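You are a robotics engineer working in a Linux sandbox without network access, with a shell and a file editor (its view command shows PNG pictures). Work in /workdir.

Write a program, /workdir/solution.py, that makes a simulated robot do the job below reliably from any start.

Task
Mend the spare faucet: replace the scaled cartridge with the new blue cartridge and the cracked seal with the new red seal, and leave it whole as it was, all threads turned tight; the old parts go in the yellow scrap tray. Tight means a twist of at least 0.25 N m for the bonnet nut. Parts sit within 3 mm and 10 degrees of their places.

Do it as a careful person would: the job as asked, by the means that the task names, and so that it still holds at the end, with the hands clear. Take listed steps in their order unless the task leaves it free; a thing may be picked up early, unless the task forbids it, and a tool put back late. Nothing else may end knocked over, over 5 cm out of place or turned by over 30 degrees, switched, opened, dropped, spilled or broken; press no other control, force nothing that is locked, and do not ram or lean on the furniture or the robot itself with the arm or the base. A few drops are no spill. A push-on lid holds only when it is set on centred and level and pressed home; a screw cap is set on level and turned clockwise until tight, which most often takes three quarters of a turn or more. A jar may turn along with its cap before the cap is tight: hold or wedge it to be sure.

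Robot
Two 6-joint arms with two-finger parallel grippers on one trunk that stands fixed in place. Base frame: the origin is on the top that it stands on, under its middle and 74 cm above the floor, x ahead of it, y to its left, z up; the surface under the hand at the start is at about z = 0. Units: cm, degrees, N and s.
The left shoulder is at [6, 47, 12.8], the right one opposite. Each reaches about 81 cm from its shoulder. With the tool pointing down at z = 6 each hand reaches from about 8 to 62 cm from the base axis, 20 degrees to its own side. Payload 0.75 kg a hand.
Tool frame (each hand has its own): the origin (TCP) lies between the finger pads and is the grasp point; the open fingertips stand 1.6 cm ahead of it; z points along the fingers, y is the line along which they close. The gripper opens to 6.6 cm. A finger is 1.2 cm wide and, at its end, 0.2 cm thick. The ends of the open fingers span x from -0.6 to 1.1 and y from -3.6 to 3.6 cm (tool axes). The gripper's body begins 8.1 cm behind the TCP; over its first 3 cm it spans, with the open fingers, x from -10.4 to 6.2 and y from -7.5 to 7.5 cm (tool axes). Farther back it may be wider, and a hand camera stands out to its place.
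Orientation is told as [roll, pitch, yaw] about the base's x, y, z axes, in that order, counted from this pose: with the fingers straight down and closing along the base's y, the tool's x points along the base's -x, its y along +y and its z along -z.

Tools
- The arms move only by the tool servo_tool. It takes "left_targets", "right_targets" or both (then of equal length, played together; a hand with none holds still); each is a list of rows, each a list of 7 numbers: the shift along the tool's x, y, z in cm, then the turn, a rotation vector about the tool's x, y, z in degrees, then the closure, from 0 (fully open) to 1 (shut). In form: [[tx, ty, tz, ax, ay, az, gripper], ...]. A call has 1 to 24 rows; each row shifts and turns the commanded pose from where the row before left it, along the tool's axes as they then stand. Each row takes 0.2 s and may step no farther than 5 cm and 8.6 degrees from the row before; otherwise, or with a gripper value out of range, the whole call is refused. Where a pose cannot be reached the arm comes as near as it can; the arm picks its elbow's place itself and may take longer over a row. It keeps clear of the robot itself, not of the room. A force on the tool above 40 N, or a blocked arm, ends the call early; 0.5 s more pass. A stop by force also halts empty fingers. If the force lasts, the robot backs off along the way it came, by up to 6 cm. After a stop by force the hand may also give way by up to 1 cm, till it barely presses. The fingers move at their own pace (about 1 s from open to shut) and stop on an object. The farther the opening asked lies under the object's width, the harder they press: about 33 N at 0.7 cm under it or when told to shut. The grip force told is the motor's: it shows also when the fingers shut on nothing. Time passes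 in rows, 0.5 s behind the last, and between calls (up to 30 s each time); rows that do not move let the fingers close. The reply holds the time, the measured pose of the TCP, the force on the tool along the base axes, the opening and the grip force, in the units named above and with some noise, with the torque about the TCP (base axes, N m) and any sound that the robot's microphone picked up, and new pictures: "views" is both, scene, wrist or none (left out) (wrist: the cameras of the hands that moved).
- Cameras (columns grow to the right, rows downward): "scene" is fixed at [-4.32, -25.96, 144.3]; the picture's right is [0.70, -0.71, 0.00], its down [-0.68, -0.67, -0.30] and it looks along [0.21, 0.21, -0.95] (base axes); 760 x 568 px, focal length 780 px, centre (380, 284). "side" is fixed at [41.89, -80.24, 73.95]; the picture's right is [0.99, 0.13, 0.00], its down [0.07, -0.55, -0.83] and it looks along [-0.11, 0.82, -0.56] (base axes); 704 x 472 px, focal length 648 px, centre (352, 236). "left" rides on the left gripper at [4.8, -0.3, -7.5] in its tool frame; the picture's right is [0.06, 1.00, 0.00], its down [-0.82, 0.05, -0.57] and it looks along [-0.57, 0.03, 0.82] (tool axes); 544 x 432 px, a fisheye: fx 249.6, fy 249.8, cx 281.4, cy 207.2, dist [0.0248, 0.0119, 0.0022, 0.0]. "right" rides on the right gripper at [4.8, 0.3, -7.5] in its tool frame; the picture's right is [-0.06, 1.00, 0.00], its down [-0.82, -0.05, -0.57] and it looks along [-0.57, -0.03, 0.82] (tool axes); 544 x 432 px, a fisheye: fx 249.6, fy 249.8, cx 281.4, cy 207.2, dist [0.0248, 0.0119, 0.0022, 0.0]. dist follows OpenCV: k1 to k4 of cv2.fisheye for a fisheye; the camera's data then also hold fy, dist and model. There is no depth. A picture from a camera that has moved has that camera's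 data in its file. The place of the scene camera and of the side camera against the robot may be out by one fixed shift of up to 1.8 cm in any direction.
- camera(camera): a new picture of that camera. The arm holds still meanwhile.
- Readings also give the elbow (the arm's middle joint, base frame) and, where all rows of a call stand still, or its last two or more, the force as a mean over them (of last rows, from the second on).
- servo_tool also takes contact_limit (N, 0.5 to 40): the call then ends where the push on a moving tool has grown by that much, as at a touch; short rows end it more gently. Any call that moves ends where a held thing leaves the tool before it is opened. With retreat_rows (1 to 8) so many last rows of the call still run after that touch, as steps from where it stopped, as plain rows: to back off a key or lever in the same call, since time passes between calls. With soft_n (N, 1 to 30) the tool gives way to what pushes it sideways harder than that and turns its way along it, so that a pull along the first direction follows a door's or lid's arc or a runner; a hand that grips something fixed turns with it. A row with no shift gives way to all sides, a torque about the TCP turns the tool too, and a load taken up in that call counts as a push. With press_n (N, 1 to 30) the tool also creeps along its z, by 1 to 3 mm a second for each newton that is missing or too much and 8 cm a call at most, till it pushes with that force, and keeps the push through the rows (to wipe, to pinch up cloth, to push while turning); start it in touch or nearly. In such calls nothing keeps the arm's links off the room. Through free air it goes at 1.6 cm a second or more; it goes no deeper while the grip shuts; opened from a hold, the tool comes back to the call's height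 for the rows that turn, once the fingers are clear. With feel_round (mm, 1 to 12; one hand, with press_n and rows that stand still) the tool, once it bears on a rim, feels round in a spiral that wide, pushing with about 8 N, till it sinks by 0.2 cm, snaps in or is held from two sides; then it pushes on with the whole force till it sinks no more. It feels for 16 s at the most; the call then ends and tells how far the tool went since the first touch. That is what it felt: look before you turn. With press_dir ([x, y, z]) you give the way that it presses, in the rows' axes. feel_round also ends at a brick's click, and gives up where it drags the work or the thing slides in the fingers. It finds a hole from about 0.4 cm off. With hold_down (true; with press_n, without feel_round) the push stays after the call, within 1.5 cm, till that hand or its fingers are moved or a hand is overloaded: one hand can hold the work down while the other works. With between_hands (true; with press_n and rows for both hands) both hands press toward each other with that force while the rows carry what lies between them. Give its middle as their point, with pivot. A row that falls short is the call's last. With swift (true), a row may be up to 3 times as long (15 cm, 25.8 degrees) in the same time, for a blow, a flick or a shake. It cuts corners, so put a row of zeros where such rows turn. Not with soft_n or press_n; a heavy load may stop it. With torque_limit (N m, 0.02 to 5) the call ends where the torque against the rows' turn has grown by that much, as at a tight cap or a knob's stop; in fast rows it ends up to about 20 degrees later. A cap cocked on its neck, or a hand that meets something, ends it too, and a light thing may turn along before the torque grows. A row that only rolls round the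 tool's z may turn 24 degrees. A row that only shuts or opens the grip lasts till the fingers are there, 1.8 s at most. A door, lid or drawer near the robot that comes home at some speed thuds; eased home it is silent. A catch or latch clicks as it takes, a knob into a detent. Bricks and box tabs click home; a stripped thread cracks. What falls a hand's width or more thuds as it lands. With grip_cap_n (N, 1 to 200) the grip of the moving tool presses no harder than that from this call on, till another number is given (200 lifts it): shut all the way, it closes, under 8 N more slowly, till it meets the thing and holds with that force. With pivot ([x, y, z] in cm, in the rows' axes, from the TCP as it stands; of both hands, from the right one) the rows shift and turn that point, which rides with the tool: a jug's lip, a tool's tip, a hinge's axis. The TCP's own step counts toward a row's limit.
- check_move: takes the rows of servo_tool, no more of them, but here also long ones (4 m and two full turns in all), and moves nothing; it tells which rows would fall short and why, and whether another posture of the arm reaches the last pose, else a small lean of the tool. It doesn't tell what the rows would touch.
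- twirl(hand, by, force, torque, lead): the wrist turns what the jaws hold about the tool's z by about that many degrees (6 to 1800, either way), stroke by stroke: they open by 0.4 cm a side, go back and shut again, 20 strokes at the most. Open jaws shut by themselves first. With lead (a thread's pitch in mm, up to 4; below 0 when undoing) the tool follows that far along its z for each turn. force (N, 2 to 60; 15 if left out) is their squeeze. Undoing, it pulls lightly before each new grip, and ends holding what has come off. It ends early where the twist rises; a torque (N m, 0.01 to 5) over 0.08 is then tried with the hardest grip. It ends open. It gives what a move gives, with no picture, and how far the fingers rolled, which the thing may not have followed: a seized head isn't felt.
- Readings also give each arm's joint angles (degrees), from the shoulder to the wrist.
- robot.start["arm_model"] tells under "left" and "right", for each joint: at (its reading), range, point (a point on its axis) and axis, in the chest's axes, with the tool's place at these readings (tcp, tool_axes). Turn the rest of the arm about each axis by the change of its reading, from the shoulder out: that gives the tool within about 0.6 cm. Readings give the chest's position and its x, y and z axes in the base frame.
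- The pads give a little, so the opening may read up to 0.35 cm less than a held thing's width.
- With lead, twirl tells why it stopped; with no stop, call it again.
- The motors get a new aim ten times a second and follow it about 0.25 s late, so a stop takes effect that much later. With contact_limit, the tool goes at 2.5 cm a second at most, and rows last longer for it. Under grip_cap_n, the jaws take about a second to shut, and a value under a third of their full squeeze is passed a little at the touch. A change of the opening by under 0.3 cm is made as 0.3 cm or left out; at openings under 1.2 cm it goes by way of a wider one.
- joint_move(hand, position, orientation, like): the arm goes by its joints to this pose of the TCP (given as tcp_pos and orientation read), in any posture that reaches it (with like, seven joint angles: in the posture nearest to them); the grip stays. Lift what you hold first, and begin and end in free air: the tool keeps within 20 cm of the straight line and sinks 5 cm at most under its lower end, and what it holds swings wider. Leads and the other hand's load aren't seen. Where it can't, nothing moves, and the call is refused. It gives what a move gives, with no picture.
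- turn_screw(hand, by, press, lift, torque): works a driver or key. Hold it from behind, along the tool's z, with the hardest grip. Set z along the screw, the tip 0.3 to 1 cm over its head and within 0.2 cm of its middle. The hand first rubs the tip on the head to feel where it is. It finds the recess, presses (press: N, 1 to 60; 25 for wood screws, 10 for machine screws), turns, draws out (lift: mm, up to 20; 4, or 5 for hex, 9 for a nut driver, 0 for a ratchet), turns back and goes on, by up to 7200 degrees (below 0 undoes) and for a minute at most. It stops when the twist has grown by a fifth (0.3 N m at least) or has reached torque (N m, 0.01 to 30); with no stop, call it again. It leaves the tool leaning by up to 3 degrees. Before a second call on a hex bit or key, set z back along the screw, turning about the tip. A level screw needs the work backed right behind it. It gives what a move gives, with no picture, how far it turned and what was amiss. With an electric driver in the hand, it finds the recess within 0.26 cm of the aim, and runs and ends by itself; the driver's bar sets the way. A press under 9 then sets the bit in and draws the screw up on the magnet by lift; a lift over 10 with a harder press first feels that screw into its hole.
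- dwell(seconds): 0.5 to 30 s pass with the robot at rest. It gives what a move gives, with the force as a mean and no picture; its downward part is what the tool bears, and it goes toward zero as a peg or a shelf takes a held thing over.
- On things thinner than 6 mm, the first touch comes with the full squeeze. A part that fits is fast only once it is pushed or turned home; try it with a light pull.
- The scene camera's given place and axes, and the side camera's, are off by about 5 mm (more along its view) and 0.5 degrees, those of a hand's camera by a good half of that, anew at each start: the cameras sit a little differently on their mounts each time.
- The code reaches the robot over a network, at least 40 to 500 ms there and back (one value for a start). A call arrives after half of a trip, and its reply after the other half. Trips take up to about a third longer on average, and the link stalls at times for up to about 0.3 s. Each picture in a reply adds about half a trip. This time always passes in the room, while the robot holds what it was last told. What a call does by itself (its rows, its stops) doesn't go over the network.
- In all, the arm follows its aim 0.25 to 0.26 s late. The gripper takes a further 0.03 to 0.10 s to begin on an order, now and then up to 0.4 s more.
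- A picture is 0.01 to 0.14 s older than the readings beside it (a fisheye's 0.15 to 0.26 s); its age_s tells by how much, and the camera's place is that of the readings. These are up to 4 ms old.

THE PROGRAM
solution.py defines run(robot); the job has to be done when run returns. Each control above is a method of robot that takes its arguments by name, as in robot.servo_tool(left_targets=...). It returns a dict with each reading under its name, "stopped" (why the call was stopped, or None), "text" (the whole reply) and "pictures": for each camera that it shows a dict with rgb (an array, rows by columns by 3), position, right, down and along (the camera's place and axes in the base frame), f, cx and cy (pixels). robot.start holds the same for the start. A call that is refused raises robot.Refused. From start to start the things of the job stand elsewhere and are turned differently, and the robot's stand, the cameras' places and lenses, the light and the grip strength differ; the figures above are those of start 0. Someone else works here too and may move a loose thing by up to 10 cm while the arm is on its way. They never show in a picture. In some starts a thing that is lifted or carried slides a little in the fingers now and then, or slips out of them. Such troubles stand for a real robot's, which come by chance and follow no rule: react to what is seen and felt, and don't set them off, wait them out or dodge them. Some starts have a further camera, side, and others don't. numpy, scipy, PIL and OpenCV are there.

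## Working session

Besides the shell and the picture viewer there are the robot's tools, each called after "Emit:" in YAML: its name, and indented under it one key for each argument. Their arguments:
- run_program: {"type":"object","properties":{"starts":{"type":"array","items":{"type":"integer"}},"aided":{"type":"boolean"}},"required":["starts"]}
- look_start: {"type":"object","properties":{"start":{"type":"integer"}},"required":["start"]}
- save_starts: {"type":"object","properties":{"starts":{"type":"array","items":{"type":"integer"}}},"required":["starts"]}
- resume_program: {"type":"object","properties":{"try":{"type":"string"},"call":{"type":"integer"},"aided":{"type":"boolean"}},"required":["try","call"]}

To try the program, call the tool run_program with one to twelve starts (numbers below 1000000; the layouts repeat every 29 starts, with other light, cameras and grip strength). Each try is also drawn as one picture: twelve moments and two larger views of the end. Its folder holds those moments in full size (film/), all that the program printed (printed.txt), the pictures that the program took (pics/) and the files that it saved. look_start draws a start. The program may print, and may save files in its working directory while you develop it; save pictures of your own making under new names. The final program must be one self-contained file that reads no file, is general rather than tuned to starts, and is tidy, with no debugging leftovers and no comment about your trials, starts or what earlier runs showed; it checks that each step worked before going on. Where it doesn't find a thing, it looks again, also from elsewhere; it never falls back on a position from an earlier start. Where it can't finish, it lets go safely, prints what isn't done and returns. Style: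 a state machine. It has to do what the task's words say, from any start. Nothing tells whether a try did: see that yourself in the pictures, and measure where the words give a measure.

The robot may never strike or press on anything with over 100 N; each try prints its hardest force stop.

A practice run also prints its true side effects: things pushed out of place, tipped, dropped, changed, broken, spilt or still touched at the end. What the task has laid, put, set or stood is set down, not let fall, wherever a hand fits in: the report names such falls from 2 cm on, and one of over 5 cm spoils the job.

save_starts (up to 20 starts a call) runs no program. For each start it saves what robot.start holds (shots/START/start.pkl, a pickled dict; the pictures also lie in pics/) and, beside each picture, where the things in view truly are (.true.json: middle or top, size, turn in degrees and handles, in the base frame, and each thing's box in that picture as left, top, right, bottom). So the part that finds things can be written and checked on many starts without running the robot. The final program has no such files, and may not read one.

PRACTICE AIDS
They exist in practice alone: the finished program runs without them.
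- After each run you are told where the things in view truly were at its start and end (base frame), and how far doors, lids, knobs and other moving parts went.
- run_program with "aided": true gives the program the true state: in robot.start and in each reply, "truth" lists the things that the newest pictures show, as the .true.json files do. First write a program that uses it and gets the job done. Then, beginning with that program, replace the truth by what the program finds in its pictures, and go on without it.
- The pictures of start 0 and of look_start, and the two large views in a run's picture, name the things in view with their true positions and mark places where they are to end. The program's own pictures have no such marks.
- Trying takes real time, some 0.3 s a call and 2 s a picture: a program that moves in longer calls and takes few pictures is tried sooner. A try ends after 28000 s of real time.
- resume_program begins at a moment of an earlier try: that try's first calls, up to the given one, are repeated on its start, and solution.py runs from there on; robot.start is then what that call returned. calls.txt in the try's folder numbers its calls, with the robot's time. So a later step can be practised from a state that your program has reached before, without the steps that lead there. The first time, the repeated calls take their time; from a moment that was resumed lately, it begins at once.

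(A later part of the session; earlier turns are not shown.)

```bash
cd /workdir && cat src/f_hand.py
```

```text
# ---------------------------------------------------------------- handling the parts

def clearance(tool, opening, things):
    """How far the points stay from the hand, taken as boxes (x from, x to, half width, z from, z to),
    and how far its body stays from the board and from the leaflet that leans behind that."""
    half = opening / 2
    x0, x1, wide, z0, z1 = vec([-0.3, 1.0, half + 0.55, 1.1, 1.6], [-0.4, 1.0, half + 0.9, 0.6, 1.1],
                               [-0.6, 1.1, half + 1.35, -0.1, 0.6], [-0.8, 1.2, half + 1.85, -0.9, -0.1],
                               [-1.5, 1.8, half + 3.0, -2.8, -0.9], [-2.5, 2.5, half + 4.2, -8.1, -2.8],
                               [2.5, 6.4, 2.2, -8.1, -7.0], [-10.4, 6.2, 7.5, -18.0, -8.1], [-6, 6, 6, -26, -18]).T
    x, y, z = tool.local(things[level_length(things - tool.back(10).p) < 17]).T[..., None]
    gaps = np.maximum([np.maximum(x0 - x, x - x1), np.abs(y) - wide, np.maximum(z0 - z, z - z1)], 0)
    floor, wall = tool.place(HAND_CORNERS)[:, 2] - BOARD[4], BOARD[1] + 3 - tool.place(HAND_BODY) @ vec(1, 0, -0.35)
    return min(np.sqrt((gaps ** 2).sum(0).min(initial=99)), floor.min(), wall.min())


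class Hand(Arm):
    """An arm that finds, takes, sets down and fits parts."""

    def lean(self):
        """How far the tool has to lean to reach over the faucet."""
        return float(np.clip(20 + 1.8 * (level_length(self.bench.faucet.p - self.shoulder()) - 55), 20, 36))

    def facing(self):
        return self.outward(self.bench.faucet.p) - self.bench.faucet.yaw

    def working_grasps(self, part):
        """The grasps by which a part goes on or off the faucet. The first one leaves a round part turned as it was."""
        headings = {LEVER: [0], CARTRIDGE: [-90 * self.sign]}.get(part.solid, self.facing() + np.arange(0, 360, 15))
        return [part.grasp(heading, self.lean()) for heading in headings]

    def hover(self, tool):
        return next((tool.back(distance) for distance in (8.5, 6.5) if self.reaches(tool.back(distance))), tool.back(4.5))

    def choose(self, options, but=None, merits=0.0, spare=4):
        """Each option is a list of tool poses with their openings. Returns the index of the one with the most room and the least twist
        among those that the arm can reach, or None."""
        things = self.bench.obstacles(but)
        rooms = np.array([min(clearance(tool, opening, things) for tool, opening in option) for option in options])
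        twists = np.array([max(abs(self.twist(tool)) for tool, _ in option) for option in options])
        refusals = 0
        for k in np.argsort(0.005 * twists - np.minimum(rooms, 1.5) - merits):
            tools = [tool for tool, _ in options[k]]
            if rooms[k] > 0.1 and refusals < 12 and all(self.reaches(tool.back(up), spare) for tool in tools for up in (0, 5)):
                if self.may_pass(self.route(tools[0].back(5)) + tools[:1]):
                    dbg("  chose", k, "of", len(options), "room %.1f twist %.0f" % (rooms[k], twists[k]))  # DEV
                    return k
                refusals += 1
        return None

    # ---- looking

    def viewpoint(self, p, distance, turn=0):
        """A tool pose that looks down onto a place, or None."""
        tools = [Pose(vec(p[0], p[1], 2), attitude(self.outward(p) + turn + swing, lean)).back(distance + more)
                 for more in (0, 5, 10) for lean in (10, 25, 40) for swing in (0, -30, 30, -60, 60)]
        k = self.choose([[(tool, FULL_OPEN + 3)] for tool in tools], merits=-0.1 * np.arange(len(tools)))
        return None if k is None else tools[k]

    def overlook(self, p, distance, turn=0):
        tool = self.viewpoint(p, distance, turn)
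        if tool is None:
            raise Trouble("the %s hand gets no view of %s" % (self.side, np.round(p[:2])))
        return self.travel(tool, look=True)

    def over_faucet(self):
        """A view of the faucet from close above."""
        tool = self.bench.axis() @ Pose(UP * 16, attitude(self.facing(), self.lean()))
        view = self.travel(tool.back(4), look=True)
        self.renew(view)
        return view

    def renew(self, view):
        """Sights the held part and the faucet."""
        if self.held and not self.bench.sight_held(view, self):
            raise Trouble("the %s is not seen in the hand" % self.held.name)
        if not self.bench.sight_faucet(view, self.held.bulk(self.pose()) if self.held else Solid()):
            raise Trouble("the faucet is not seen where it was")

    def find(self, part):
        """Looks for a part where it was last, then round about from two sides, then over this hand's side of the bench."""
        bench, last = self.bench, [part.pose.place(part.middle)] if part.pose else []
        note("find " + part.name, self)  # DEV
        self.closure, part.beyond = 0.0, None
        if last and level_length(last[0] - bench.faucet.p) < 7:
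            view = self.over_faucet()
            if part.solid is SEAL:
                foot, share = part.seat, bench.sight_seal(view, part)
            else:
                foot, share = bench.gauge(view, part, part.seat, bench.top(), slack=3.0)
            if share > 0.33:
                part.where, part.pose = "faucet", upright(z=foot)
                return
        if last and self.confirm(part, last[0]):
            return
        areas = [vec(x, y * self.sign, 0) for x, y in ((4, 16), (-10, 18), (-8, 36), (8, 34), (-12, 0), (10, 0), (2, -16))]
        for centre, turn in [(p, turn) for p in last for turn in (-40, 40)] + [(p, 0) for p in areas]:
            tool = self.viewpoint(centre, 22, turn)
            if tool is None:
                continue
            view = self.travel(tool, look=True)
            if part.new and any(self.confirm(part, lead) for lead in bench.tinted_spots([view], part)):
                return
            lead = Search(bench, part).add(view, (centre + view.pose.p) / 2, 18)
            if lead.share > 0.3 and self.confirm(part, lead.pose.place(part.middle)):
                return
        part.beyond = self.side
        raise Trouble("the %s hand does not find the %s" % (self.side, part.name))

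    def confirm(self, part, p):
        """Looks for a part at a place from close by, and from further sides till there is no doubt. Tells whether it is there."""
        search = Search(self.bench, part)
        for tool in filter(None, (self.viewpoint(p, 9 + part.height, turn) for turn in (0, 65, -65))):
            found = search.add(self.travel(tool, look=True), p, 4)
            p, trust = found.pose.place(part.middle), found.share + 0.1 * part.new
            if trust > (0.6 + found.leaning, 0.5, 0.37)[len(search.views) - 1]:
                spin = part.pose.yaw - found.pose.yaw if part.pose and not part.symmetry else 0  # a round part shows no turn
                part.where, part.pose = "loose", found.pose @ upright(yaw=spin)
                return True
            if trust < (0.25, 0.32, 1)[len(search.views) - 1]:
                break
        return False

    def find_tray(self):
        tray = self.bench.tray
        for centre, turn in [(tray.pose.p, turn) for turn in (0, 50) if tray.pose] + [(vec(x, 20, 0), 0) for x in (6, -6)]:
            if self.bench.search_tray(self.overlook(centre, 19, turn)):
                return
        raise Trouble("the tray is not to be found")

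    def find_lug(self, part):
        """Looks at a standing cartridge from side after side till its lug stands out, and turns the part's pose to it."""
        sightings, nearest = [], self.outward(part.pose.p) - part.pose.yaw
        for heading in sorted(range(0, 360, 90), key=lambda heading: abs(wrap(heading - nearest))):
            tools = [part.pose @ part.grasp(heading, lean).back(distance) for distance in (3.5, 6) for lean in (25, 15)]
            k = self.choose([[(tool, part.opening)] for tool in tools], part, -0.3 * np.arange(len(tools)))
            if k is not None:
                self.closure = 1 - part.opening / FULL_OPEN
                view = self.travel(tools[k], look=True)
                self.sight(view, part)
                sightings += [(self.bench.sight_lug(view, part.pose @ upright(yaw=yaw)), yaw) for yaw in (heading - 90, heading + 90)]
                if max(sightings)[0] > 0.22:
                    break
        part.pose = part.pose @ upright(yaw=max(sightings, default=(0, 0))[1])

    def sight(self, view, part, **options):
        """Renews the place of a part that the hand is making for."""
        if part.where == "faucet":
            self.renew(view)
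        elif not self.bench.sight_loose(view, part, **options):
            part.where = None
            raise Trouble("the %s is not where it was" % part.name)

    # ---- taking and setting down

    def off_ground(self, tool):
        """The pose, raised as far as it takes to keep the fingertips out of the ground."""
        tips = tool.place(FINGERTIPS * [1, 0, 1])
        return tool.plus(max(self.bench.ground(tips[0]) - tips[:, 2].min(), 0) * UP)

    def choose_grasp(self, part, grasps, later=()):
        """The best of the grasps for a loose part, or None. The first one is preferred, and so are those that
        come from the same side as one that is to be made later, and those that have not failed before."""
        tools = [self.off_ground(part.pose @ grasp) for grasp in grasps]
        merits = [grasp.merit + 0.5 * (grasp is grasps[0]) + 2 * max((grasp.R[:, 2] @ other.R[:, 2] for other in later), default=0)
                  - sum(tool.near(missed, 1.5, 20) for missed in self.misses) for grasp, tool in zip(grasps, tools)]
        k = self.choose([[(tool, grasp.opening)] for grasp, tool in zip(grasps, tools)], part, merits)
        return None if k is None else Grasp(part.pose.inverse() @ tools[k], grasps[k].width, grasps[k].opening, square=grasps[k].square)

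    def approach(self, part, grasp):
        """Brings the open hand to a grasp, sighting the part twice on the way."""
        self.closure, self.grasp = 1 - grasp.opening / FULL_OPEN, grasp
        self.sight(self.travel(self.hover(self.bench.pose_of(part) @ grasp), look=True), part)
        self.sight(self.move((self.bench.pose_of(part) @ grasp).back(2.8), look=True), part, enough=0.22)
        self.move(self.bench.pose_of(part) @ grasp, step=1.0)
        self.settle(self.bench.pose_of(part) @ grasp, 0.12)

    def seize(self, part, grasp, least, most):
        """Shuts the hand, which then holds the part if the width is within these bounds."""
        pose, nominal = self.bench.pose_of(part), grasp.square.inverse()
        shift = self.pose().local(pose.p) - nominal.p
        width = self.grip(0, grip_cap_n=part.squeeze)
        note("seized " + part.name, self)  # DEV
        if least < width < most:
            part.where, part.pose = "hand", nominal.plus(shift * [1, 0, 1])
            part.up, part.detour, part.wanted, part.fell = pose.R[2], False, [], True
            self.held, self.held_width = part, width
        else:
            self.grip(grasp.opening)

    def take(self, part, grasp):
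        """Takes hold of a part. For a flat one the fingertips go right down onto the ground. A seal with nothing
        inside it squashes, so the grip on the new one is then eased till it is nearly round."""
        if grasp is None:
            part.where, part.beyond = None, self.side
            raise Trouble("the %s hand cannot get at the %s" % (self.side, part.name))
        self.misses.append(self.bench.pose_of(part) @ grasp)
        try:
            self.approach(part, grasp)
            pad = (self.bench.pose_of(part) @ grasp).place(part.pad)
            if pad[2] < self.bench.ground(pad) + 0.7:
                self.sink(self.pose().plus(-0.3 * UP), unload=False)
            self.seize(part, grasp, 0.35 * grasp.width if part.solid is SEAL else max(grasp.width - 0.6, 0.25), grasp.width + 0.4)
        finally:
            if part.where == "loose":
                part.where = None
        if self.held is None:
            part.where, part.pose = None, self.bench.pose_of(part)
            self.move(self.pose().back(4))
            raise Trouble("the %s was missed" % part.name)
        self.misses.pop()
        if part.new and self.squashes() and grasp.width == part.width:
            self.grip(part.width - 0.4)

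    def peel(self, seal, cartridge):
        """Lifts a seal off the cartridge, which is just as wide. The leaning fingers feel their way down, so that
        their lowest corners pinch the seal alone; a short lift shows whether the cartridge stays."""
        bench, R = self.bench, attitude(self.facing(), max(self.lean(), 30))
        stood = seal.pose

        def grasp(height):
            return Grasp(Pose(rot_z(self.facing()) @ vec(0.1, 0, height) - R @ TIP, R), seal.width, seal.opening)

        def reach(height):
            tool = bench.axis() @ stood @ grasp(height)
            self.grip(3.7)
            for _ in range(3):
                self.settle(tool, 0.17, 0.14)
                self.swing(WRIST, tool.p[2] - self.pose().p[2])
                if -0.4 < (self.pose().p - tool.p) @ rot_z(tool.yaw)[:, 0] < 0.24:
                    break
            note("reached %.2f: %s" % (height, self.pose().p - tool.p), self)  # DEV
            return height + self.pose().p[2] - tool.p[2]

        self.approach(seal, grasp(0.7))
        self.renew(self.look())
        for height in np.arange(0.6, -0.7, -0.12):
            top = reach(height)
            if self.grip(2.3, grip_cap_n=seal.squeeze) > 2.55:
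                break
        for depth in vec(0.18, 0.06, -0.06) + 0.08 * seal.fell:
            self.seize(seal, grasp(reach(top - depth)), 2.55, 3.2)
            if self.held is None:
                break
            start = self.pose().p[2]
            self.swing(SHOULDER, 1.8)
            view = self.look()
            bench.sight_held(view, self)
            foot, share = bench.gauge(view, cartridge, cartridge.seat, cartridge.seat + 1.8, seal.bulk(self.pose()))
            if foot - cartridge.seat < 0.5 * (self.pose().p[2] - start) or share < 0.2:
                return self.pull_off()
            self.lower(start + 0.1)
            self.release("faucet")
            seal.pose = stood
        seal.where, seal.pose = None, bench.pose_of(seal)
        raise Trouble("the %s does not come off alone" % seal.name)

    def carried(self):
        return self.pose() @ self.held.pose

    def raise_by(self, height, step=0.7):
        view = self.move(self.pose().plus(height * UP), step=step, look=True)
        self.bench.sight_held(view, self)
        return view

    def pull_off(self):
        """Draws the held part straight up off the faucet."""
        self.raise_by(self.bench.top() + 1.0 - self.carried().p[2])
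        note("pulled off", self)  # DEV

    def take_off(self, part):
        self.take(part, self.working_grasps(part)[0])
        self.pull_off()

    def release(self, where):
        """Opens the hand; the part stays on the faucet or loose."""
        part, pose, self.held = self.held, self.carried(), None
        part.where, part.pose = where, upright(z=self.bench.axis().local(pose.p)[2]) if where == "faucet" else pose
        self.grip(self.grasp.opening)

    def choose_place(self, spots, up, grasps):
        """The best pose for the held part on one of the spots at which all these grasps can be made, or None."""
        part, bench = self.held, self.bench
        stance, things = part.stance(up), cKDTree(bench.obstacles()[:, :2])
        others = np.array([bench.faucet.p] + [other.pose.p for other in bench.at("loose")])
        places, merits = [], []
        for p in spots:
            for swing in range(-150, 151, 30):
                place = upright(*p, self.outward(p) + swing - (stance @ grasps[-1]).yaw) @ stance
                points = place.place(part.points)
                room = things.query(points[:, :2])[0].min()
                on_table = not inside(BOARD, points, -0.6).any()
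                if room > 0.6 and (bench.in_tray(points).all() if bench.in_tray(p) else on_table or inside(BOARD, points, 0.3).all()):
                    places.append(place)
                    apart, far = level_length(others - p).min(), level_length(p - self.shoulder())
                    merits.append(0.5 * min(room, 2.0) + 0.04 * min(apart, 12) - 0.05 * max(far - 44, 0) - 2 * on_table)
        options = [[(self.off_ground(place @ grasp), grasp.opening) for grasp in grasps] for place in places]
        k = self.choose(options, merits=merits, spare=10)
        return None if k is None else places[k]

    def put(self, spots):
        """Sets the held part down on the best of the spots."""
        part, bench = self.held, self.bench
        grasp = Grasp(part.pose.inverse(), self.held_width, self.grasp.opening)
        plans = [(part.up, [grasp, wanted]) for wanted in part.wanted] + [(part.up, [grasp]), (self.carried().R[2], [grasp])]
        place = next(filter(None, (self.choose_place(spots, *plan) for plan in plans)), None)
        if place is None:
            raise Trouble("there is no room to set the %s down" % part.name)
        view = self.travel(self.eased((place @ grasp).plus(7 * UP)), look=True)
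        bench.sight_held(view, self)
        if not part.pose.near(grasp.inverse(), 1.5, 12):
            raise Trouble("the %s has slid in the fingers" % part.name)
        if bench.in_tray(place.p):
            place = bench.tray.pose.inverse() @ place
            if not bench.sight_loose(view, bench.tray):
                raise Trouble("the tray is not where it was")
            place = bench.tray.pose @ place
        bench.snags.append(place.place(part.middle))
        tool = self.off_ground(place @ part.pose.inverse())
        self.move(tool.plus(0.9 * UP), step=2.0)
        self.settle(tool.plus(0.9 * UP), 0.25, 0.4, tries=2)
        part.fell = False
        if self.sink(tool.plus(-0.4 * UP), 0.65) > 1.1:
            part.fell = True
            raise Trouble("the %s does not come down on its spot" % part.name)
        note("down " + part.name, self)  # DEV
        bench.snags.pop()
        self.release("loose")
        part.pose = place.plus((part.pose.p - place.p) * [1, 1, 0])
        if not bench.sight_loose(self.move(self.pose().back(5), step=2.0, look=True), part, 0.3):
            part.where = None

    # ---- fitting

    def fitting(self, foot, outward=0.0):
        """The tool's pose that holds the part upright over the faucet's axis, with its foot at this height."""
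        held = self.held.pose.inverse()
        if not -5 < np.degrees(np.arctan2(-held.R[2, 0], -held.R[2, 2])) < 48:
            raise Trouble("the %s has turned in the fingers" % self.held.name)
        place = rot_z(self.facing()) @ vec(outward, 0, foot)
        return self.bench.axis() @ upright(*place, 0 if self.held.symmetry else self.facing() - held.yaw) @ held

    def gone_in(self):
        """Tells by a new view whether the held part has gone into its place."""
        self.renew(self.look())
        foot = self.bench.axis().local(self.carried().p)
        dbg("  foot", foot)  # DEV
        return foot[2] < self.held.sunk and level_length(foot) < 0.5

    def centre(self, foot, outward, tolerance):
        for tries_left in range(3, -1, -1):
            goal = self.fitting(foot, outward)
            miss = (goal @ self.held.pose).p - self.carried().p
            dbg("  centre", foot, -miss)  # DEV
            slack = tolerance + 0.2 * (tries_left == 0)
            if level_length(miss) < slack and abs(miss[2]) < 0.15 + 1.5 * slack:
                return
            if tries_left:
                self.settle(goal, 0.6 * tolerance, 0.1 + tolerance, tries=3)
                self.renew(self.look())
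        raise Trouble("the %s does not come to rest over the faucet" % self.held.name)

    def come_over(self, outward=0.0):
        """Brings the held part in over the faucet, and down to just above where it has to enter."""
        entry, clear = self.held.entry, self.bench.top() + 1.2
        self.renew(self.travel(self.fitting(clear + 0.3, -4), look=True))
        self.settle(self.fitting(clear + 0.1, -4), 0.6, 0.4, tries=2)
        for foot in np.linspace(clear, entry + 1.1, 1 + int((clear - entry + 1.8) / 3.3)):
            self.renew(self.move(self.fitting(foot), step=1.2, look=True))
            self.centre(foot, 0.0, 0.2)
        self.centre(entry + 0.45, outward, 0.08)

    def fit(self):
        """Lowers the held part onto the faucet till it has gone in, and lets it go there."""
        part = self.held
        self.come_over()
        self.swing(SHOULDER, -1.25, touching=True, contact_limit=22)
        note("nodded " + part.name, self)  # DEV
        self.sink(self.fitting(part.sunk - 0.9))
        note("sunk " + part.name, self)  # DEV
        for options in (dict(force=8), dict(force=12, feel_round=4), None):
            if self.gone_in():
                self.press(6)
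                return self.release("faucet")
            if options:
                self.press(**options)
                note("pressed %s" % options, self)  # DEV
        raise Trouble("the %s does not go onto the faucet" % part.name)

    def slip_over(self):
        """Works the held seal over the cartridge's collar: its far side dips in first, and drawn inward it
        lets the near side follow. A squashed one is let go on the collar, to spring open over it."""
        seal, squashed = self.held, self.squashes()
        self.come_over(0.0 if squashed else 0.25)
        lift, inward = self.fitting(0).p[2], -rot_z(self.facing())[:, 0]
        self.lower(lift + seal.entry - 0.1)
        note("hooked %s" % self.bench.axis().local(self.carried().p), self)  # DEV
        if not squashed:
            draw = self.arc(WRIST, (self.fitting(0, -0.4).p - self.pose().p) @ inward, inward)
            drop = self.arc(SHOULDER, lift + seal.sunk - self.pose(self.q + draw[-1]).p[2])
            self.follow(self.q + np.vstack([draw, draw[-1], draw[-1] + drop]), touching=True)
        note("lowered %s" % self.bench.axis().local(self.carried().p), self)  # DEV
        self.release("faucet")

    def tamp(self, part, opening, force):
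        """Presses a part home from above with the fingertips. They give way outward under the load,
        the less so the more upright they are."""
        spot = rot_z(self.facing()) @ vec(-0.007 * force, 0, part.pose.p[2] + part.height)

        def touching(lean, height):
            R = attitude(self.facing(), lean)
            return self.bench.axis() @ Pose(spot + height * UP - R @ TIP, R)

        lean = next((lean for lean in range(0, 36, 4) if self.reaches(touching(lean, 1.5), 6)), 36)
        self.renew(self.move(self.pose().at_height(touching(lean, 1.5).p[2]), touching(lean, 1.2), step=1.5, look=True))
        self.grip(opening, grip_cap_n=200)
        self.settle(touching(lean, 0.6), 0.12, 0.35)
        self.swing(SHOULDER, touching(lean, -0.2).p[2] - self.pose().p[2], contact_limit=22)
        self.press(force)
        note("tamped %s %d" % (part.name, force), self)  # DEV
        self.move(self.eased(self.pose().plus((1.5 + force / 12) * UP)), step=0.7)
        note("unloaded", self)  # DEV
        self.closure = 0.0

    def proud(self, part):
        """Backs off, and returns how far a part on the faucet stands above its seat."""
        view = self.over_faucet()
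        foot, share = self.bench.gauge(view, part, part.seat, part.sunk + 0.6)
        if share < 0.27:
            foot, share = self.bench.gauge(view, part, part.seat, part.sunk + 0.6, slack=3.0)
        if share < 0.27:
            part.where, part.pose = None, self.bench.pose_of(part)
            raise Trouble("the %s is not seen on the faucet" % part.name)
        part.pose = upright(z=foot)
        return foot - part.seat

    # ---- turning the nut

    def above_nut(self):
        """Poses from which the hand comes down round the nut, straightening as it goes."""
        return [self.bench.axis() @ Pose(UP * z, attitude(self.facing(), lean)) for z, lean in ((18.5, 15), (15.0, 4), (12.6, 0))]

    def enter_nut(self):
        self.closure = 1 - self.bench.nut.opening / FULL_OPEN
        self.renew(self.travel(self.above_nut()[0], look=True))
        self.move(*self.above_nut()[1:], step=1.5)

    def leave_nut(self):
        self.grip(self.bench.nut.opening)
        self.roll(0)
        self.move(*self.above_nut()[1::-1], step=1.5)

    def regrip_nut(self, angle):
        """Opens, rolls the wrist to the angle, centres it and grips anew; returns the height of the nut's foot."""
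        nut = self.bench.nut
        if self.closure > 0.99:
            self.grip(nut.opening)
        if not self.roll(angle, look=True):
            raise Trouble("the hand does not roll freely round the nut")
        view = self.look(self.reply["pictures"][self.side])
        self.renew(view)
        foot, share = self.bench.gauge(view, nut, nut.pose.p[2], nut.pose.p[2])
        if share > 0.3:
            nut.pose = upright(z=foot)
        self.settle(Pose(self.above_nut()[2].p, attitude(self.pose().yaw)), 0.1, 0.3, tries=2)
        if abs(self.grip(0, grip_cap_n=200) + 0.1 - nut.width) > 0.5:
            raise Trouble("the nut is not between the fingers")
        note("regripped", self)  # DEV
        return nut.pose.p[2]
```

```bash
cd /workdir && cat src/g_job.py
```

```text
# ---------------------------------------------------------------- the job as a state machine

OPPOSITE = {"left": "right", "right": "left"}


class Job:
    """Each state is a method that returns the next one's name, or raises Trouble and is entered again."""
    STEPS = {"survey": "find the faucet", "lever_off": "take the lever off", "dome_off": "take the dome off",
             "undo_nut": "undo the bonnet nut", "nut_off": "take the nut off", "scrap_seal": "scrap the cracked seal",
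             "scrap_cartridge": "scrap the scaled cartridge", "fit_cartridge": "fit the new cartridge",
             "fit_seal": "fit the new seal", "nut_on": "put the nut on", "tighten_nut": "tighten the nut",
             "dome_on": "put the dome on", "lever_on": "put the lever on", "check": "check the work"}

    def __init__(self, robot):
        self.robot, self.bench, self.hands, self.visits = robot, Bench(), {}, Counter()

    def use(self, side=None):
        """The hand on that side, or else the one nearer to the faucet; the other one withdraws."""
        left, right = (level_length(self.bench.faucet.p - self.hands[s].shoulder()) for s in ("left", "right"))
        side = side or ("right" if right < left - 4 else "left")
        self.hands[OPPOSITE[side]].rest()
        return self.hands[side]

    def locate(self, hand, part):
        """Finds a part that is lost. What the hand does not find or get at, the other one sets down midway between them."""
        other, bench = self.hands[OPPOSITE[hand.side]], self.bench
        if part.beyond == hand.side or other.held is part:
            self.use(other.side)
            if part.where is None:
                other.find(part)
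            if part.where == "loose":
                other.take(part, other.choose_grasp(part, part.any_grasps()))
                other.raise_by(3.0)
            if part.where == "hand":
                other.put([p for p in bench.side_spots(1) + bench.side_spots(-1) if abs(other.frame.place(p)[1]) < 12])
            self.use(hand.side)
        if part.where is None:
            hand.find(part)

    def survey(self):
        bench, pictures = self.bench, self.robot.start["pictures"]
        if self.visits["survey"] > 1:
            pictures = {name: self.robot.camera(camera=name)["pictures"][name] for name in pictures}
        fixed = [View(pictures[name]) for name in ("scene", "side") if name in pictures]
        frame, quality = find_board(fixed[0])
        if quality < 0.5 and len(fixed) > 1:
            frame, quality = find_board(fixed[1])
        dbg("board", frame.p, frame.yaw, quality)  # DEV
        self.hands = self.hands or {side: Hand(self.robot, side, frame, bench) for side in ("left", "right")}
        if quality < 0.4:
            for hand in self.hands.values():
                hand.frame = upright(30)
                hand.rest()
            raise Trouble("the board with the faucet is not to be found")
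        views = [view.posed(frame.inverse() @ view.pose) for view in fixed]
        for side, hand in self.hands.items():
            hand.frame = frame
            views.append(hand.look(pictures[side]))
        bench.search_tray(views[-2]) or bench.search_tray(views[0])
        for part in (bench.cartridge, bench.seal):
            part.pose = next((upright(*p) for p in bench.tinted_spots(views, part)), None)
        hand = self.use()
        if hand.side == "left":
            hand.find_tray()
        else:
            hand.find(bench.cartridge)
        return "lever_off"

    # ---- taking it apart

    def park(self, hand, part):
        """Takes a part off the faucet, or up from where it has fallen, and stands it on the board."""
        self.locate(hand, part)
        if part.where == "faucet":
            hand.take_off(part)
        if part.fallen():
            self.fetch(hand, part)
        if part.where == "hand":
            hand.put(self.bench.side_spots(hand.sign))

    def lever_off(self):
        self.park(self.use(), self.bench.lever)
        return "dome_off"

    def dome_off(self):
        self.park(self.use(), self.bench.dome)
        return "undo_nut"

    def undo_nut(self):
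        hand = self.use()
        hand.enter_nut()
        try:
            for _ in range(6 if self.visits["nut_off"] == 0 else 2):
                hand.regrip_nut(-165)
                hand.roll(165)
        finally:
            hand.leave_nut()
        return "nut_off"

    def nut_off(self):
        hand, nut = self.use(), self.bench.nut
        if nut.where == "faucet":
            hand.take(nut, hand.working_grasps(nut)[0])
            tool, before = hand.pose(), hand.carried().p[2]
            hand.raise_by(1.1, step=0.25)
            if hand.carried().p[2] < before + 0.4:
                hand.sink(tool)
                hand.release("faucet")
                return "undo_nut"
            hand.pull_off()
        self.park(hand, nut)
        return "scrap_seal"

    def scrap(self, hand, part):
        """Sees to it that a part which is off the faucet ends in the tray. One that fell there is set down anew."""
        self.locate(hand, part)
        if part.where == "loose" and (part.fell or not self.bench.scrapped(part)):
            grasp, part.fell = hand.choose_grasp(part, part.any_grasps()), False
            if grasp or not self.bench.scrapped(part):
                hand.take(part, grasp)
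                hand.raise_by(3.0)
        if part.where == "hand":
            hand.find_tray()
            hand.put(self.bench.tray_spots())
        if part.where is None:
            hand.find(part)
        if not self.bench.scrapped(part):
            raise Trouble("the %s is not seen in the tray" % part.name)

    def scrap_seal(self):
        hand, part = self.use("left"), self.bench.old_seal
        self.locate(hand, part)
        if part.where == "faucet":
            hand.peel(part, self.bench.old_cartridge)
        self.scrap(hand, part)
        return "scrap_cartridge"

    def scrap_cartridge(self):
        hand, part = self.use("left"), self.bench.old_cartridge
        self.locate(hand, part)
        if part.where == "faucet":
            hand.take_off(part)
        self.scrap(hand, part)
        return "fit_cartridge"

    # ---- building it up

    def fetch(self, hand, part):
        """Lifts a loose part by a working grasp. Till one can be made, it is set down anew: turned up by a quarter
        if it has fallen over, or else where the hand gets at it. So is one that has twice failed to go on."""
        grasps = hand.working_grasps(part)
        if hand.held is part and not part.detour:
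            part.misfits += 1
            part.detour, part.wanted = part.misfits % 2 == 0, grasps[::len(grasps) // 6 + 1]
        for _ in range(6):
            if hand.held is part and part.detour:
                hand.put(self.bench.side_spots(hand.sign))
                if not part.wanted:
                    part.where = None
            self.locate(hand, part)
            if part.where != "loose":
                return
            fallen = part.fallen()
            if part.solid is CARTRIDGE and not fallen:
                hand.find_lug(part)
            wanted = part.righting_grasps() if fallen else grasps
            grasp = hand.choose_grasp(part, wanted)
            if grasp is None:
                hand.take(part, hand.choose_grasp(part, part.any_grasps(), wanted))
                part.detour, part.wanted = True, wanted[::len(wanted) // 6 + 1]
            else:
                hand.take(part, grasp)
                if fallen:
                    part.detour, part.up = True, unit(part.up * (part.up @ grasp.R[:, 2]) - grasp.R[:, 2])
            hand.raise_by(9.0 if fallen and part.solid is LEVER else 3.0)
        raise Trouble("the %s cannot be got into the hand as it is needed" % part.name)

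    def refit(self, hand, part):
        """Brings a part onto the faucet and lets it go there."""
        self.fetch(hand, part)
        if part.where == "faucet" and part.pose.p[2] > part.sunk:
            hand.take_off(part)
        if part.where == "hand":
            hand.fit()

    def fit_cartridge(self):
        hand, part = self.use("right"), self.bench.cartridge
        self.refit(hand, part)
        if 0.25 < hand.proud(part) < 1.0:
            hand.tamp(part, 0, 15)
            hand.proud(part)
        if part.pose.p[2] > part.seat + 0.25:
            raise Trouble("the new cartridge is not home")
        part.pose = upright(z=part.seat)
        return "fit_seal"

    def fit_seal(self):
        hand, bench, part = self.use("right"), self.bench, self.bench.seal
        self.fetch(hand, part)
        if part.where == "hand":
            hand.slip_over()
        part.pose = upright(z=part.seat)
        if not bench.sight_seal(hand.over_faucet(), part):
            part.where, part.pose = None, bench.pose_of(part)
            raise Trouble("the new seal is not seen round the cartridge")
        return "nut_on"

    def nut_on(self):
        self.refit(self.use(), self.bench.nut)
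        return "tighten_nut"

    def tighten_nut(self):
        hand, nut = self.use(), self.bench.nut
        hand.enter_nut()
        try:
            for stroke in range(16):
                foot = hand.regrip_nut(105)
                if stroke % 4 == 3 and foot > nut.seat + 0.55:
                    hand.press(8)
                if hand.roll(-105, rows=24, torque_limit=0.3):
                    continue
                note("stop", hand)  # DEV
                if foot > nut.seat + 0.35:
                    hand.roll(165)
                    continue
                hand.regrip_nut(0)
                if not hand.roll(-16, rows=11, torque_limit=0.33):
                    note("tight", hand)  # DEV
                    nut.pose = upright(z=nut.seat)
                    return "dome_on"
                note("not tight", hand)  # DEV
        finally:
            hand.leave_nut()
        raise Trouble("the nut does not get tight")

    def snap_on(self, hand, part, opening):
        """Fits a part and presses it till it snaps."""
        if part.where != "faucet":
            hand.heard = ""
        self.refit(hand, part)
        for force in (28, 30, 30, None):
            proud = hand.proud(part)
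            if proud < 0.25 and ("snap" in hand.heard or force is None):
                part.pose = upright(z=part.seat)
                return
            if force is None or part.seat + proud > part.sunk:
                raise Trouble("the %s does not snap home" % part.name)
            hand.tamp(part, opening, force)

    def dome_on(self):
        self.snap_on(self.use(), self.bench.dome, 2.9)
        return "lever_on"

    def lever_on(self):
        self.snap_on(self.use(), self.bench.lever, 1.3)
        return "check"

    def check(self):
        hand, bench = self.use("left"), self.bench
        for part in (bench.old_seal, bench.old_cartridge):
            if part.where == "loose":
                view = hand.overlook(part.pose.p, 14)
                if not bench.sight_loose(view, part):
                    part.where = None
                if not bench.sight_loose(view, bench.tray):
                    hand.find_tray()
            self.scrap(hand, part)
        hand.rest()
        return "done"

    # ---- after trouble

    def recover(self):
        for hand in self.hands.values():
            if hand.held is None and hand.closure > 0.99:
                hand.grip(min(max(hand.width, hand.held_width) + 1.4, FULL_OPEN))
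        if self.bench.lost:
            hand = next((hand for hand in self.hands.values() if hand.held), None) or self.use()
            self.bench.search_faucet(hand.overlook(self.bench.faucet.p, 28))

    def give_up(self, state):
        """Sets down what the hands hold, on a free spot or else right below, and withdraws them."""
        for hand in self.hands.values():
            for step in (lambda: hand.held and hand.put(self.bench.side_spots(hand.sign)),
                         lambda: hand.held and hand.sink(hand.pose().at_height(2), 2.5),
                         lambda: hand.held and hand.release("loose"), hand.rest):
                try:
                    step()
                except (Trouble, self.robot.Refused) as trouble:
                    print("while letting go:", trouble)
        names = list(self.STEPS)
        print("Not done:", "; ".join(self.STEPS[name] for name in names[names.index(state):]))


def run(robot):
    job, state = Job(robot), "survey"
    while state != "done":
        job.visits[state] += 1
        if job.visits[state] > 10:
            return job.give_up(state)
        try:
            entered(job, state)  # DEV
            job.recover()
            state = getattr(job, state)()
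        except (Trouble, robot.Refused) as trouble:
            print("%s: %s" % (job.STEPS[state], trouble))
            dbg("TROUBLE", state, trouble)  # DEV
    print("The faucet is mended.")
```

```bash
cd /workdir && cat src/d_arm.py
```

```text
# ---------------------------------------------------------------- one arm

SHOULDER, ELBOW, WRIST = 1, 2, 4
JOINT_SETS = ([0, 0, 0, 1, 1, 1], [0, 1, 0, 1, 1, 1], [1, 0, 1, 1, 1, 1], [1, 1, 1, 1, 1, 1])
FINGERTIPS = grid([-0.2, 0.9], [-4.0, 4.0], [1.6])
HAND_CORNERS = vec([0.5, -6.0, -0.9], [0.5, 6.0, -0.9], [6.4, 0, -7.0], [-10.4, 0, -8.1])
HAND_BODY = grid([-10.4, 6.2], [-7.5, 7.5], [-8.1, -20])


def falls_short(text):
    return any(float(cm) > 1.0 or float(turn) > 3 for cm, turn in re.findall(r"short by ([\d.]+) cm and ([\d.]+) deg", text))


class Arm:
    """Moves one hand in the work frame. It keeps an estimate of how the true pose differs from
    the one read (an offset for each joint and one for the shoulder), renewed by the pictures."""
    FRICTION = np.radians([0.15, 0.78, 0.42, 0.2, 0.28, 0.28])  # how far a joint trails its aim
    STIFFNESS, SLACK_TORQUE = 14600, vec(80, 20)  # of shoulder and elbow, in N cm
    PLAY = np.radians([0.2, 0.3, 0.3, 0.7, 0.7, 1.2])
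    FIRST_DOUBT = np.diag(np.r_[np.radians([1.0, 0.7, 0.7, 2.5, 2.5, 2.5]), 2.0, 2.0, 0.5] ** 2)
    INWARD = 75  # how far the shoulder may swing toward the trunk

    def __init__(self, robot, side, frame, bench):
        self.robot, self.side, self.frame, self.bench = robot, side, frame, bench
        self.kin = Kinematics(robot.start, side)
        self.sign = 1 if side == "left" else -1
        self.easy = self.kin.limits + np.radians([4, -4])
        self.easy[0, 1], self.easy[2, 0], self.easy[4, 0] = np.radians([self.INWARD + 1, 15, 5])
        self.error, self.doubt, self.strain = np.zeros(9), self.FIRST_DOUBT, np.zeros(6)
        self.closure, self.grasp, self.held, self.held_width, self.heard = 0.0, None, None, 0.0, ""
        self.mounts, self.misses = [], []
        self._read(robot.start)
        self.seen_at = self.q

    def _read(self, reply):
        self.reply = reply
        rough = np.radians(reply[self.side + "_joint angles"])[Kinematics.JOINTS]
        self.q = self.kin.inverse(read_pose(reply, self.side), rough)[0]
        self.width = reply[self.side + "_width"]

    def pose(self, q=None):
        return self.frame.inverse() @ self.kin.forward((self.q if q is None else q) + self.error[:6])[0].plus(self.error[6:])

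    def jacobian(self):
        J = self.kin.forward(self.q + self.error[:6])[1]
        return np.vstack([self.frame.R.T @ J[:3], self.frame.R.T @ J[3:]])

    def solve(self, pose, near):
        q, miss = self.kin.inverse((self.frame @ pose).plus(-self.error[6:]), near + self.error[:6])
        return q - self.error[:6], miss

    def shoulder(self):
        return self.frame.local(self.kin.points[1] + self.error[6:])

    def outward(self, p):
        """The heading from the shoulder to a point."""
        return bearing(p - self.shoulder())

    def rolled(self):
        """The wrist's roll, counted anticlockwise from above."""
        return self.sign * np.degrees(self.q[5])

    def twist(self, pose):
        """About how far the wrist is rolled in a pose."""
        return wrap(pose.yaw - self.outward(pose.back(20).p))

    def posture(self, pose):
        """Joint angles for a pose, with the elbow up and the wrist bent down, and by how much they miss it."""
        q = self.kin.home.copy()
        q[0] = self.kin.axes[0, 2] * np.radians(self.outward(pose.back(20).p) + self.frame.yaw)
        q[5] = self.sign * np.radians(self.twist(pose))
        return self.solve(pose, q)

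    def reaches(self, pose, spare=4):
        """Tells whether the arm takes the pose with so many degrees to spare in each joint."""
        q, miss = self.posture(pose)
        return miss < 0.05 and np.degrees(np.minimum(q - self.easy[:, 0], self.easy[:, 1] - q).min()) > spare

    def eased(self, pose):
        """The pose, leaned outward if the arm needs that to reach it."""
        across = rot_z(self.outward(pose.p)) @ vec(0, -1, 0)
        leaned = (Pose(pose.p, rot(np.radians(lean) * across) @ pose.R) for lean in (0, 7, 14, 22, 30))
        return next(filter(self.reaches, leaned), pose)

    def may_pass(self, poses):
        """Tells whether the joints can follow through these poses and the robot lets them."""
        try:
            self.path(poses, 4.0)
        except Trouble:
            return False
        last, q, rows = self.kin.forward(self.q)[0], self.q, []
        for pose in poses:
            q = self.solve(pose, q)[0]
            step = last.inverse() @ self.kin.forward(q)[0]
            rows.append([float(v) for v in (*step.p, *np.degrees(rot_vector(step.R)), self.closure)])
            last = last @ step
        text = self.robot.check_move(**{self.side + "_targets": rows})["text"]
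        NCALL[0] += 1; dbg("  check", poses[-1].p, text[:300])  # DEV
        return "short by" not in text

    # ---- moving

    def send(self, rows, **options):
        """One call of the servo; tells whether it ran to its end."""
        rows = [[float(v) for v in row] for row in rows]
        self._read(self.robot.servo_tool(**{self.side + "_targets": rows}, **options))
        self.strain[[SHOULDER, ELBOW]] = self.felt_strain()
        logged(self, rows, options)  # DEV
        self.heard += " ".join(line for line in self.reply["text"].splitlines() if line.startswith("heard"))
        part, stopped = self.held, self.reply["stopped"] or ""
        slack = self.closure < 1 and self.reply[self.side + "_grip_force"] < 0.7
        if part and (self.width < 0.4 * self.held_width or slack or "left the tool" in stopped):
            part.pose, part.where, self.held = self.pose() @ part.pose, None, None
            raise Trouble("the %s slipped from the hand" % part.name)
        return not stopped and not falls_short(self.reply["text"])

    def felt_strain(self):
        """How far the aims of shoulder and elbow lie past these joints, by the force reading."""
        tool, J = self.kin.forward(self.q)
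        levers = J[:3] + np.cross(J[3:].T, tool.back(20).p - tool.p).T
        return (self.SLACK_TORQUE - self.reply[self.side + "_wrist_force"] @ levers[:, [SHOULDER, ELBOW]]) / self.STIFFNESS

    def still(self, count):
        return [[0] * 6 + [self.closure]] * count

    def path(self, poses, step):
        """Joint angles along straight lines through the poses, one set for each row."""
        last, q, joints = self.pose(), self.q, []
        for pose in poses:
            change = pose.change_from(last)
            count = int(np.ceil(max(np.linalg.norm(change[:3]) / step, np.degrees(np.linalg.norm(change[3:])) / 7.5, 1)))
            for t in np.arange(1, count + 1) / count:
                q, miss = self.solve(last.changed(t * change), q)
                joints.append(q)
            beyond = np.abs(q - self.kin.limits.mean(1)) > np.ptp(self.kin.limits, axis=1) / 2
            if miss > 1.0 or beyond.any() or q[0] > max(np.radians(self.INWARD), self.q[0] + 0.01):
                raise Trouble("the %s hand does not reach %s" % (self.side, np.round(pose.p, 1)))
            last = pose
        return joints

    def follow(self, joints, look=False, touching=False, insist=False, **options):
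        """Runs through joint angles, aiming past each by what the joint's friction holds back; with `insist`, a joint
        that stuck gets more. A joint that is to stay is relieved of its strain. The strain that is left is reckoned
        from the aim, from the way each joint went and from the force."""
        start, last, lead, rows = self.q, self.q, np.zeros(6), []
        aim = self.kin.forward(self.q + self.strain)[0]
        for q in joints:
            moving, way = np.abs(q - last) > np.radians(0.04), np.sign(q - last)
            push = self.FRICTION + 0.5 * insist * np.clip(way * self.strain - self.FRICTION, 0, self.FRICTION)
            lead, last = np.where(moving, way * push, lead), np.where(moving, q, last)
            before, aim = aim, self.kin.forward(last + lead)[0]
            step = before.inverse() @ aim
            turn = rot_vector(step.R)
            parts = int(max(np.linalg.norm(step.p) / 4.95, np.degrees(np.linalg.norm(turn)) / 8.55)) + 1
            rows += [[*step.p @ rot(turn * k / parts) / parts, *np.degrees(turn / parts), self.closure] for k in range(parts)]
        rows += self.still(2 * look)
        self.strain = np.zeros(6)
        for k in range(0, len(rows), 24):
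            if not self.send(rows[k:k + 24], **options, **({"views": "wrist"} if look and k + 24 >= len(rows) else {})):
                return False
        aimed, went = last + lead - self.q, self.q - start
        far = np.abs(np.subtract(joints, start)).max(0) > np.radians(2.5)
        shown = np.where(far, lead, np.where(np.abs(went) > np.radians(0.1), np.sign(went) * self.FRICTION, aimed))
        shown = aimed.copy() if touching else np.clip(shown, -1.5 * self.FRICTION, 1.5 * self.FRICTION)
        shown[[SHOULDER, ELBOW]] = self.felt_strain()
        self.strain = np.where(far.any() and not touching, shown, (aimed + shown) / 2)
        return True

    def unload(self):
        """Stops the hand from bearing on what it touches."""
        if np.any(np.abs(self.strain) > 1.3 * self.FRICTION):
            self.follow([self.q])

    def move(self, *poses, step=4.0, look=False):
        """Goes through the poses; with `look` it returns a view from the last one."""
        for _ in range(2):
            if self.follow(self.path(poses, step), look):
                return self.look(self.reply["pictures"][self.side]) if look else None
            if "left the tool" not in (self.reply["stopped"] or ""):
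                break
        raise Trouble("the %s hand was held up on its way" % self.side)

    def route(self, goal):
        """Poses that lead up over all that stands in the way, across with the joints turning evenly, and down."""
        now, things = self.pose(), self.bench.obstacles()
        load = np.vstack([FINGERTIPS, HAND_CORNERS] + ([self.held.pose.place(self.held.points)] if self.held else []))
        way = np.vstack([np.linspace(now.p, goal.p, 8)] + [self.pose(q).p for q in np.linspace(self.q, self.posture(goal)[0], 12)])
        top = things[level_length(things[:, None] - way).min(1) < 13, 2].max(initial=6) + 0.8

        def lifted(pose):
            height = top - (load @ pose.R[2]).min()
            return self.eased(pose.at_height(height)) if height > pose.p[2] + 0.2 else pose

        first, last = lifted(now), lifted(goal)
        start, end = self.solve(first, self.q)[0], self.posture(last)[0]
        count = int((np.degrees(np.abs(end - start)) / [20, 30, 30, 40, 40, 60]).max()) + 1
        across = [lifted(self.pose(q)) for q in np.linspace(start, end, count + 1)[1:-1]]
        return [first] * (first is not now) + across + [last] * (last is not goal) + [goal]

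    def travel(self, goal, look=False):
        return self.move(*self.route(goal), look=look)

    def rest(self):
        """Withdraws to the arm's own side."""
        now = self.frame @ self.pose()
        if now.p[1] * self.sign < 38 or now.p[2] < 22:
            self.travel(self.frame.inverse() @ Pose(vec(24, 42 * self.sign, 26), attitude(0)))

    def settle(self, pose, tolerance=0.07, depth=0.15, tries=4):
        """Corrects the pose by small steps, with as few of the large joints as will do, since these stick most."""
        scale = vec(tolerance, tolerance, depth, *np.radians([1.0, 1.0, 1.2]))
        for k in range(tries):
            miss, J = pose.change_from(self.pose()) / scale, self.jacobian() / scale[:, None]
            dbg("  settle", miss[:3] * scale[:3], np.degrees(miss[3:] * scale[3:]))  # DEV
            if np.abs(miss).max() <= 1:
                break
            for joints in JOINT_SETS:
                step = np.linalg.lstsq(J * joints, miss, rcond=None)[0]
                if np.abs(J @ step - miss).max() < 0.7:
                    break
            if not self.follow([self.q + step], insist=k > 0):
                raise Trouble("the %s hand was held up" % self.side)
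        dbg("  settled", pose.p - self.pose().p)  # DEV

    def arc(self, joint, distance, way=UP):
        """The steps by which one joint alone goes a distance along `way`. At the faucet's height the shoulder takes
        the hand straight up or down; the wrist, which is the finest, takes a leaning hand inward as it sinks."""
        step = np.eye(6)[joint] * distance / (way @ self.jacobian()[:3, joint])
        return np.outer(np.linspace(0, 1, 2 + int(abs(distance) / 0.35))[1:], step)

    def swing(self, joint, distance, **options):
        self.follow(self.q + self.arc(joint, distance), **options)

    def lower(self, z):
        """Sinks to a height by short swings of the shoulder."""
        for k in range(7):
            above = self.pose().p[2] - z
            dbg("  lower", self.pose().p, "%.2f" % above)  # DEV
            if above < 0.1:
                break
            self.swing(SHOULDER, -min(above - 0.03, 0.3), insist=k > 0)

    def sink(self, pose, stride=0.9, unload=True):
        """Goes down to the pose in short stages, or till something holds the hand up; returns how far it stays above."""
        for _ in range(14):
            before = self.pose().p[2]
            stage = max(pose.p[2], before - stride)
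            if before - stage < 0.08:
                break
            self.follow(self.path([pose.at_height(stage)], 0.35), touching=True, contact_limit=22)
            dbg("  sink", pose.at_height(stage).p - self.pose().p)  # DEV
            if before - self.pose().p[2] < 0.4 * (before - stage):
                break
        if unload:
            self.unload()
        return self.pose().p[2] - pose.p[2]

    def press(self, force, **options):
        self.send(self.still(7), press_n=force, press_dir=[float(v) for v in -UP @ self.pose().R], **options)

    def grip(self, width, **options):
        self.closure = float(np.clip(1 - width / FULL_OPEN, 0, 1))
        self.send(self.still(1), **options)
        return self.width

    def squashes(self):
        """Tells whether what the hand holds has given way to the grip."""
        return self.held.solid is SEAL and self.width < 0.92 * self.grasp.width

    def roll(self, angle, rows=1, look=False, **options):
        """Rolls the wrist to an angle; tells whether it got there."""
        turn = self.rolled() - angle
        rows = max(rows, int(abs(turn) / 23.9) + 1)
        shown = {"views": "wrist"} if look else {}
        return self.send([[0, 0, 0, 0, 0, turn / rows, self.closure]] * rows + self.still(2 * look), **options, **shown)

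    # ---- seeing

    def look(self, picture=None):
        """A view posed in the work frame, whose landmarks have renewed the arm's error and the faucet's place."""
        if picture is None:
            reply = self.robot.camera(camera=self.side)
            logged_picture(self, reply)  # DEV
            picture = reply["pictures"][self.side]
        view = View(picture)
        given = read_pose(self.reply, self.side).inverse() @ view.pose
        if self.held is None and len(self.mounts) < 7 and self.width > 3:
            position, quality = fit_mount(view.posed(given), self.width)
            self.mounts += [position] * int(quality > 0.3 or not self.mounts)
            self.mount = Pose(np.median(self.mounts, 0), given.R)
            dbg("  mount", self.side, position, round(quality, 2), self.width)  # DEV
        view.mask_hand(self.mount, self.width)
        travel = np.abs(self.q - self.seen_at)
        drift = np.r_[0.6 * np.minimum(travel, self.PLAY) + np.radians(0.03), [0.01 + 0.05 * travel[:3].max()] * 3]
        self.doubt, self.seen_at = self.doubt + np.diag(drift ** 2), self.q
        view.pose = self.pose() @ self.mount
        view.marks = self._use_landmarks(view) if view.pose.p[2] > 14 else np.zeros(3)
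        view.pose = self.pose() @ self.mount
        logged_look(self, view, picture)  # DEV
        return view

    def _use_landmarks(self, view):
        """Where too few landmarks fit, the error is sought afresh. Returns how many of each kind were used."""
        J, hand = self.jacobian(), self.pose()
        A = np.block([[J[:3] + np.cross(J[3:].T, view.pose.p - hand.p).T, self.frame.R.T], [J[3:], np.zeros((3, 3))]])
        cover = self.bench.loose_bulk() + (self.held.bulk(hand) if self.held else Solid())
        fit = fit_landmarks(view, A @ self.doubt @ A.T, self.bench.faucet, cover)
        if fit.marks.sum() < 0.6 * fit.expected:
            afresh = fit_landmarks(view, A @ (self.doubt + 2 * self.FIRST_DOUBT) @ A.T, self.bench.faucet, cover)
            dbg("  AFRESH", fit.marks, fit.expected, afresh.marks, afresh.expected)  # DEV
            if afresh.marks[0] > 50 and afresh.marks.sum() > max(90, 0.75 * afresh.expected):
                fit, self.doubt = afresh, self.doubt + 2 * self.FIRST_DOUBT
        spread, change, marks = A @ self.doubt @ A.T, fit.camera.change_from(view.pose), fit.marks
        surprise = change @ np.linalg.solve(spread + np.diag(np.r_[[0.1] * 3, np.radians([0.3] * 3)] ** 2), change)
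        dbg("  marks", self.side, marks, "change", change[:3], np.degrees(change[3:]), "of", fit.expected, "surprise %.1f" % surprise)  # DEV
        if marks.sum() < 30:
            return np.zeros(3)
        if surprise > 25:
            self.doubt = self.doubt + np.diag(np.r_[self.PLAY, 0.1, 0.1, 0.1] ** 2)
            return np.zeros(3)
        self.error = self.error + self.doubt @ A.T @ np.linalg.solve(spread, change)
        self.doubt = np.linalg.inv(np.linalg.inv(self.doubt) + A.T @ fit.told @ A)
        if marks[1:].sum() > 20:
            self.bench.faucet = fit.faucet
        return marks
```

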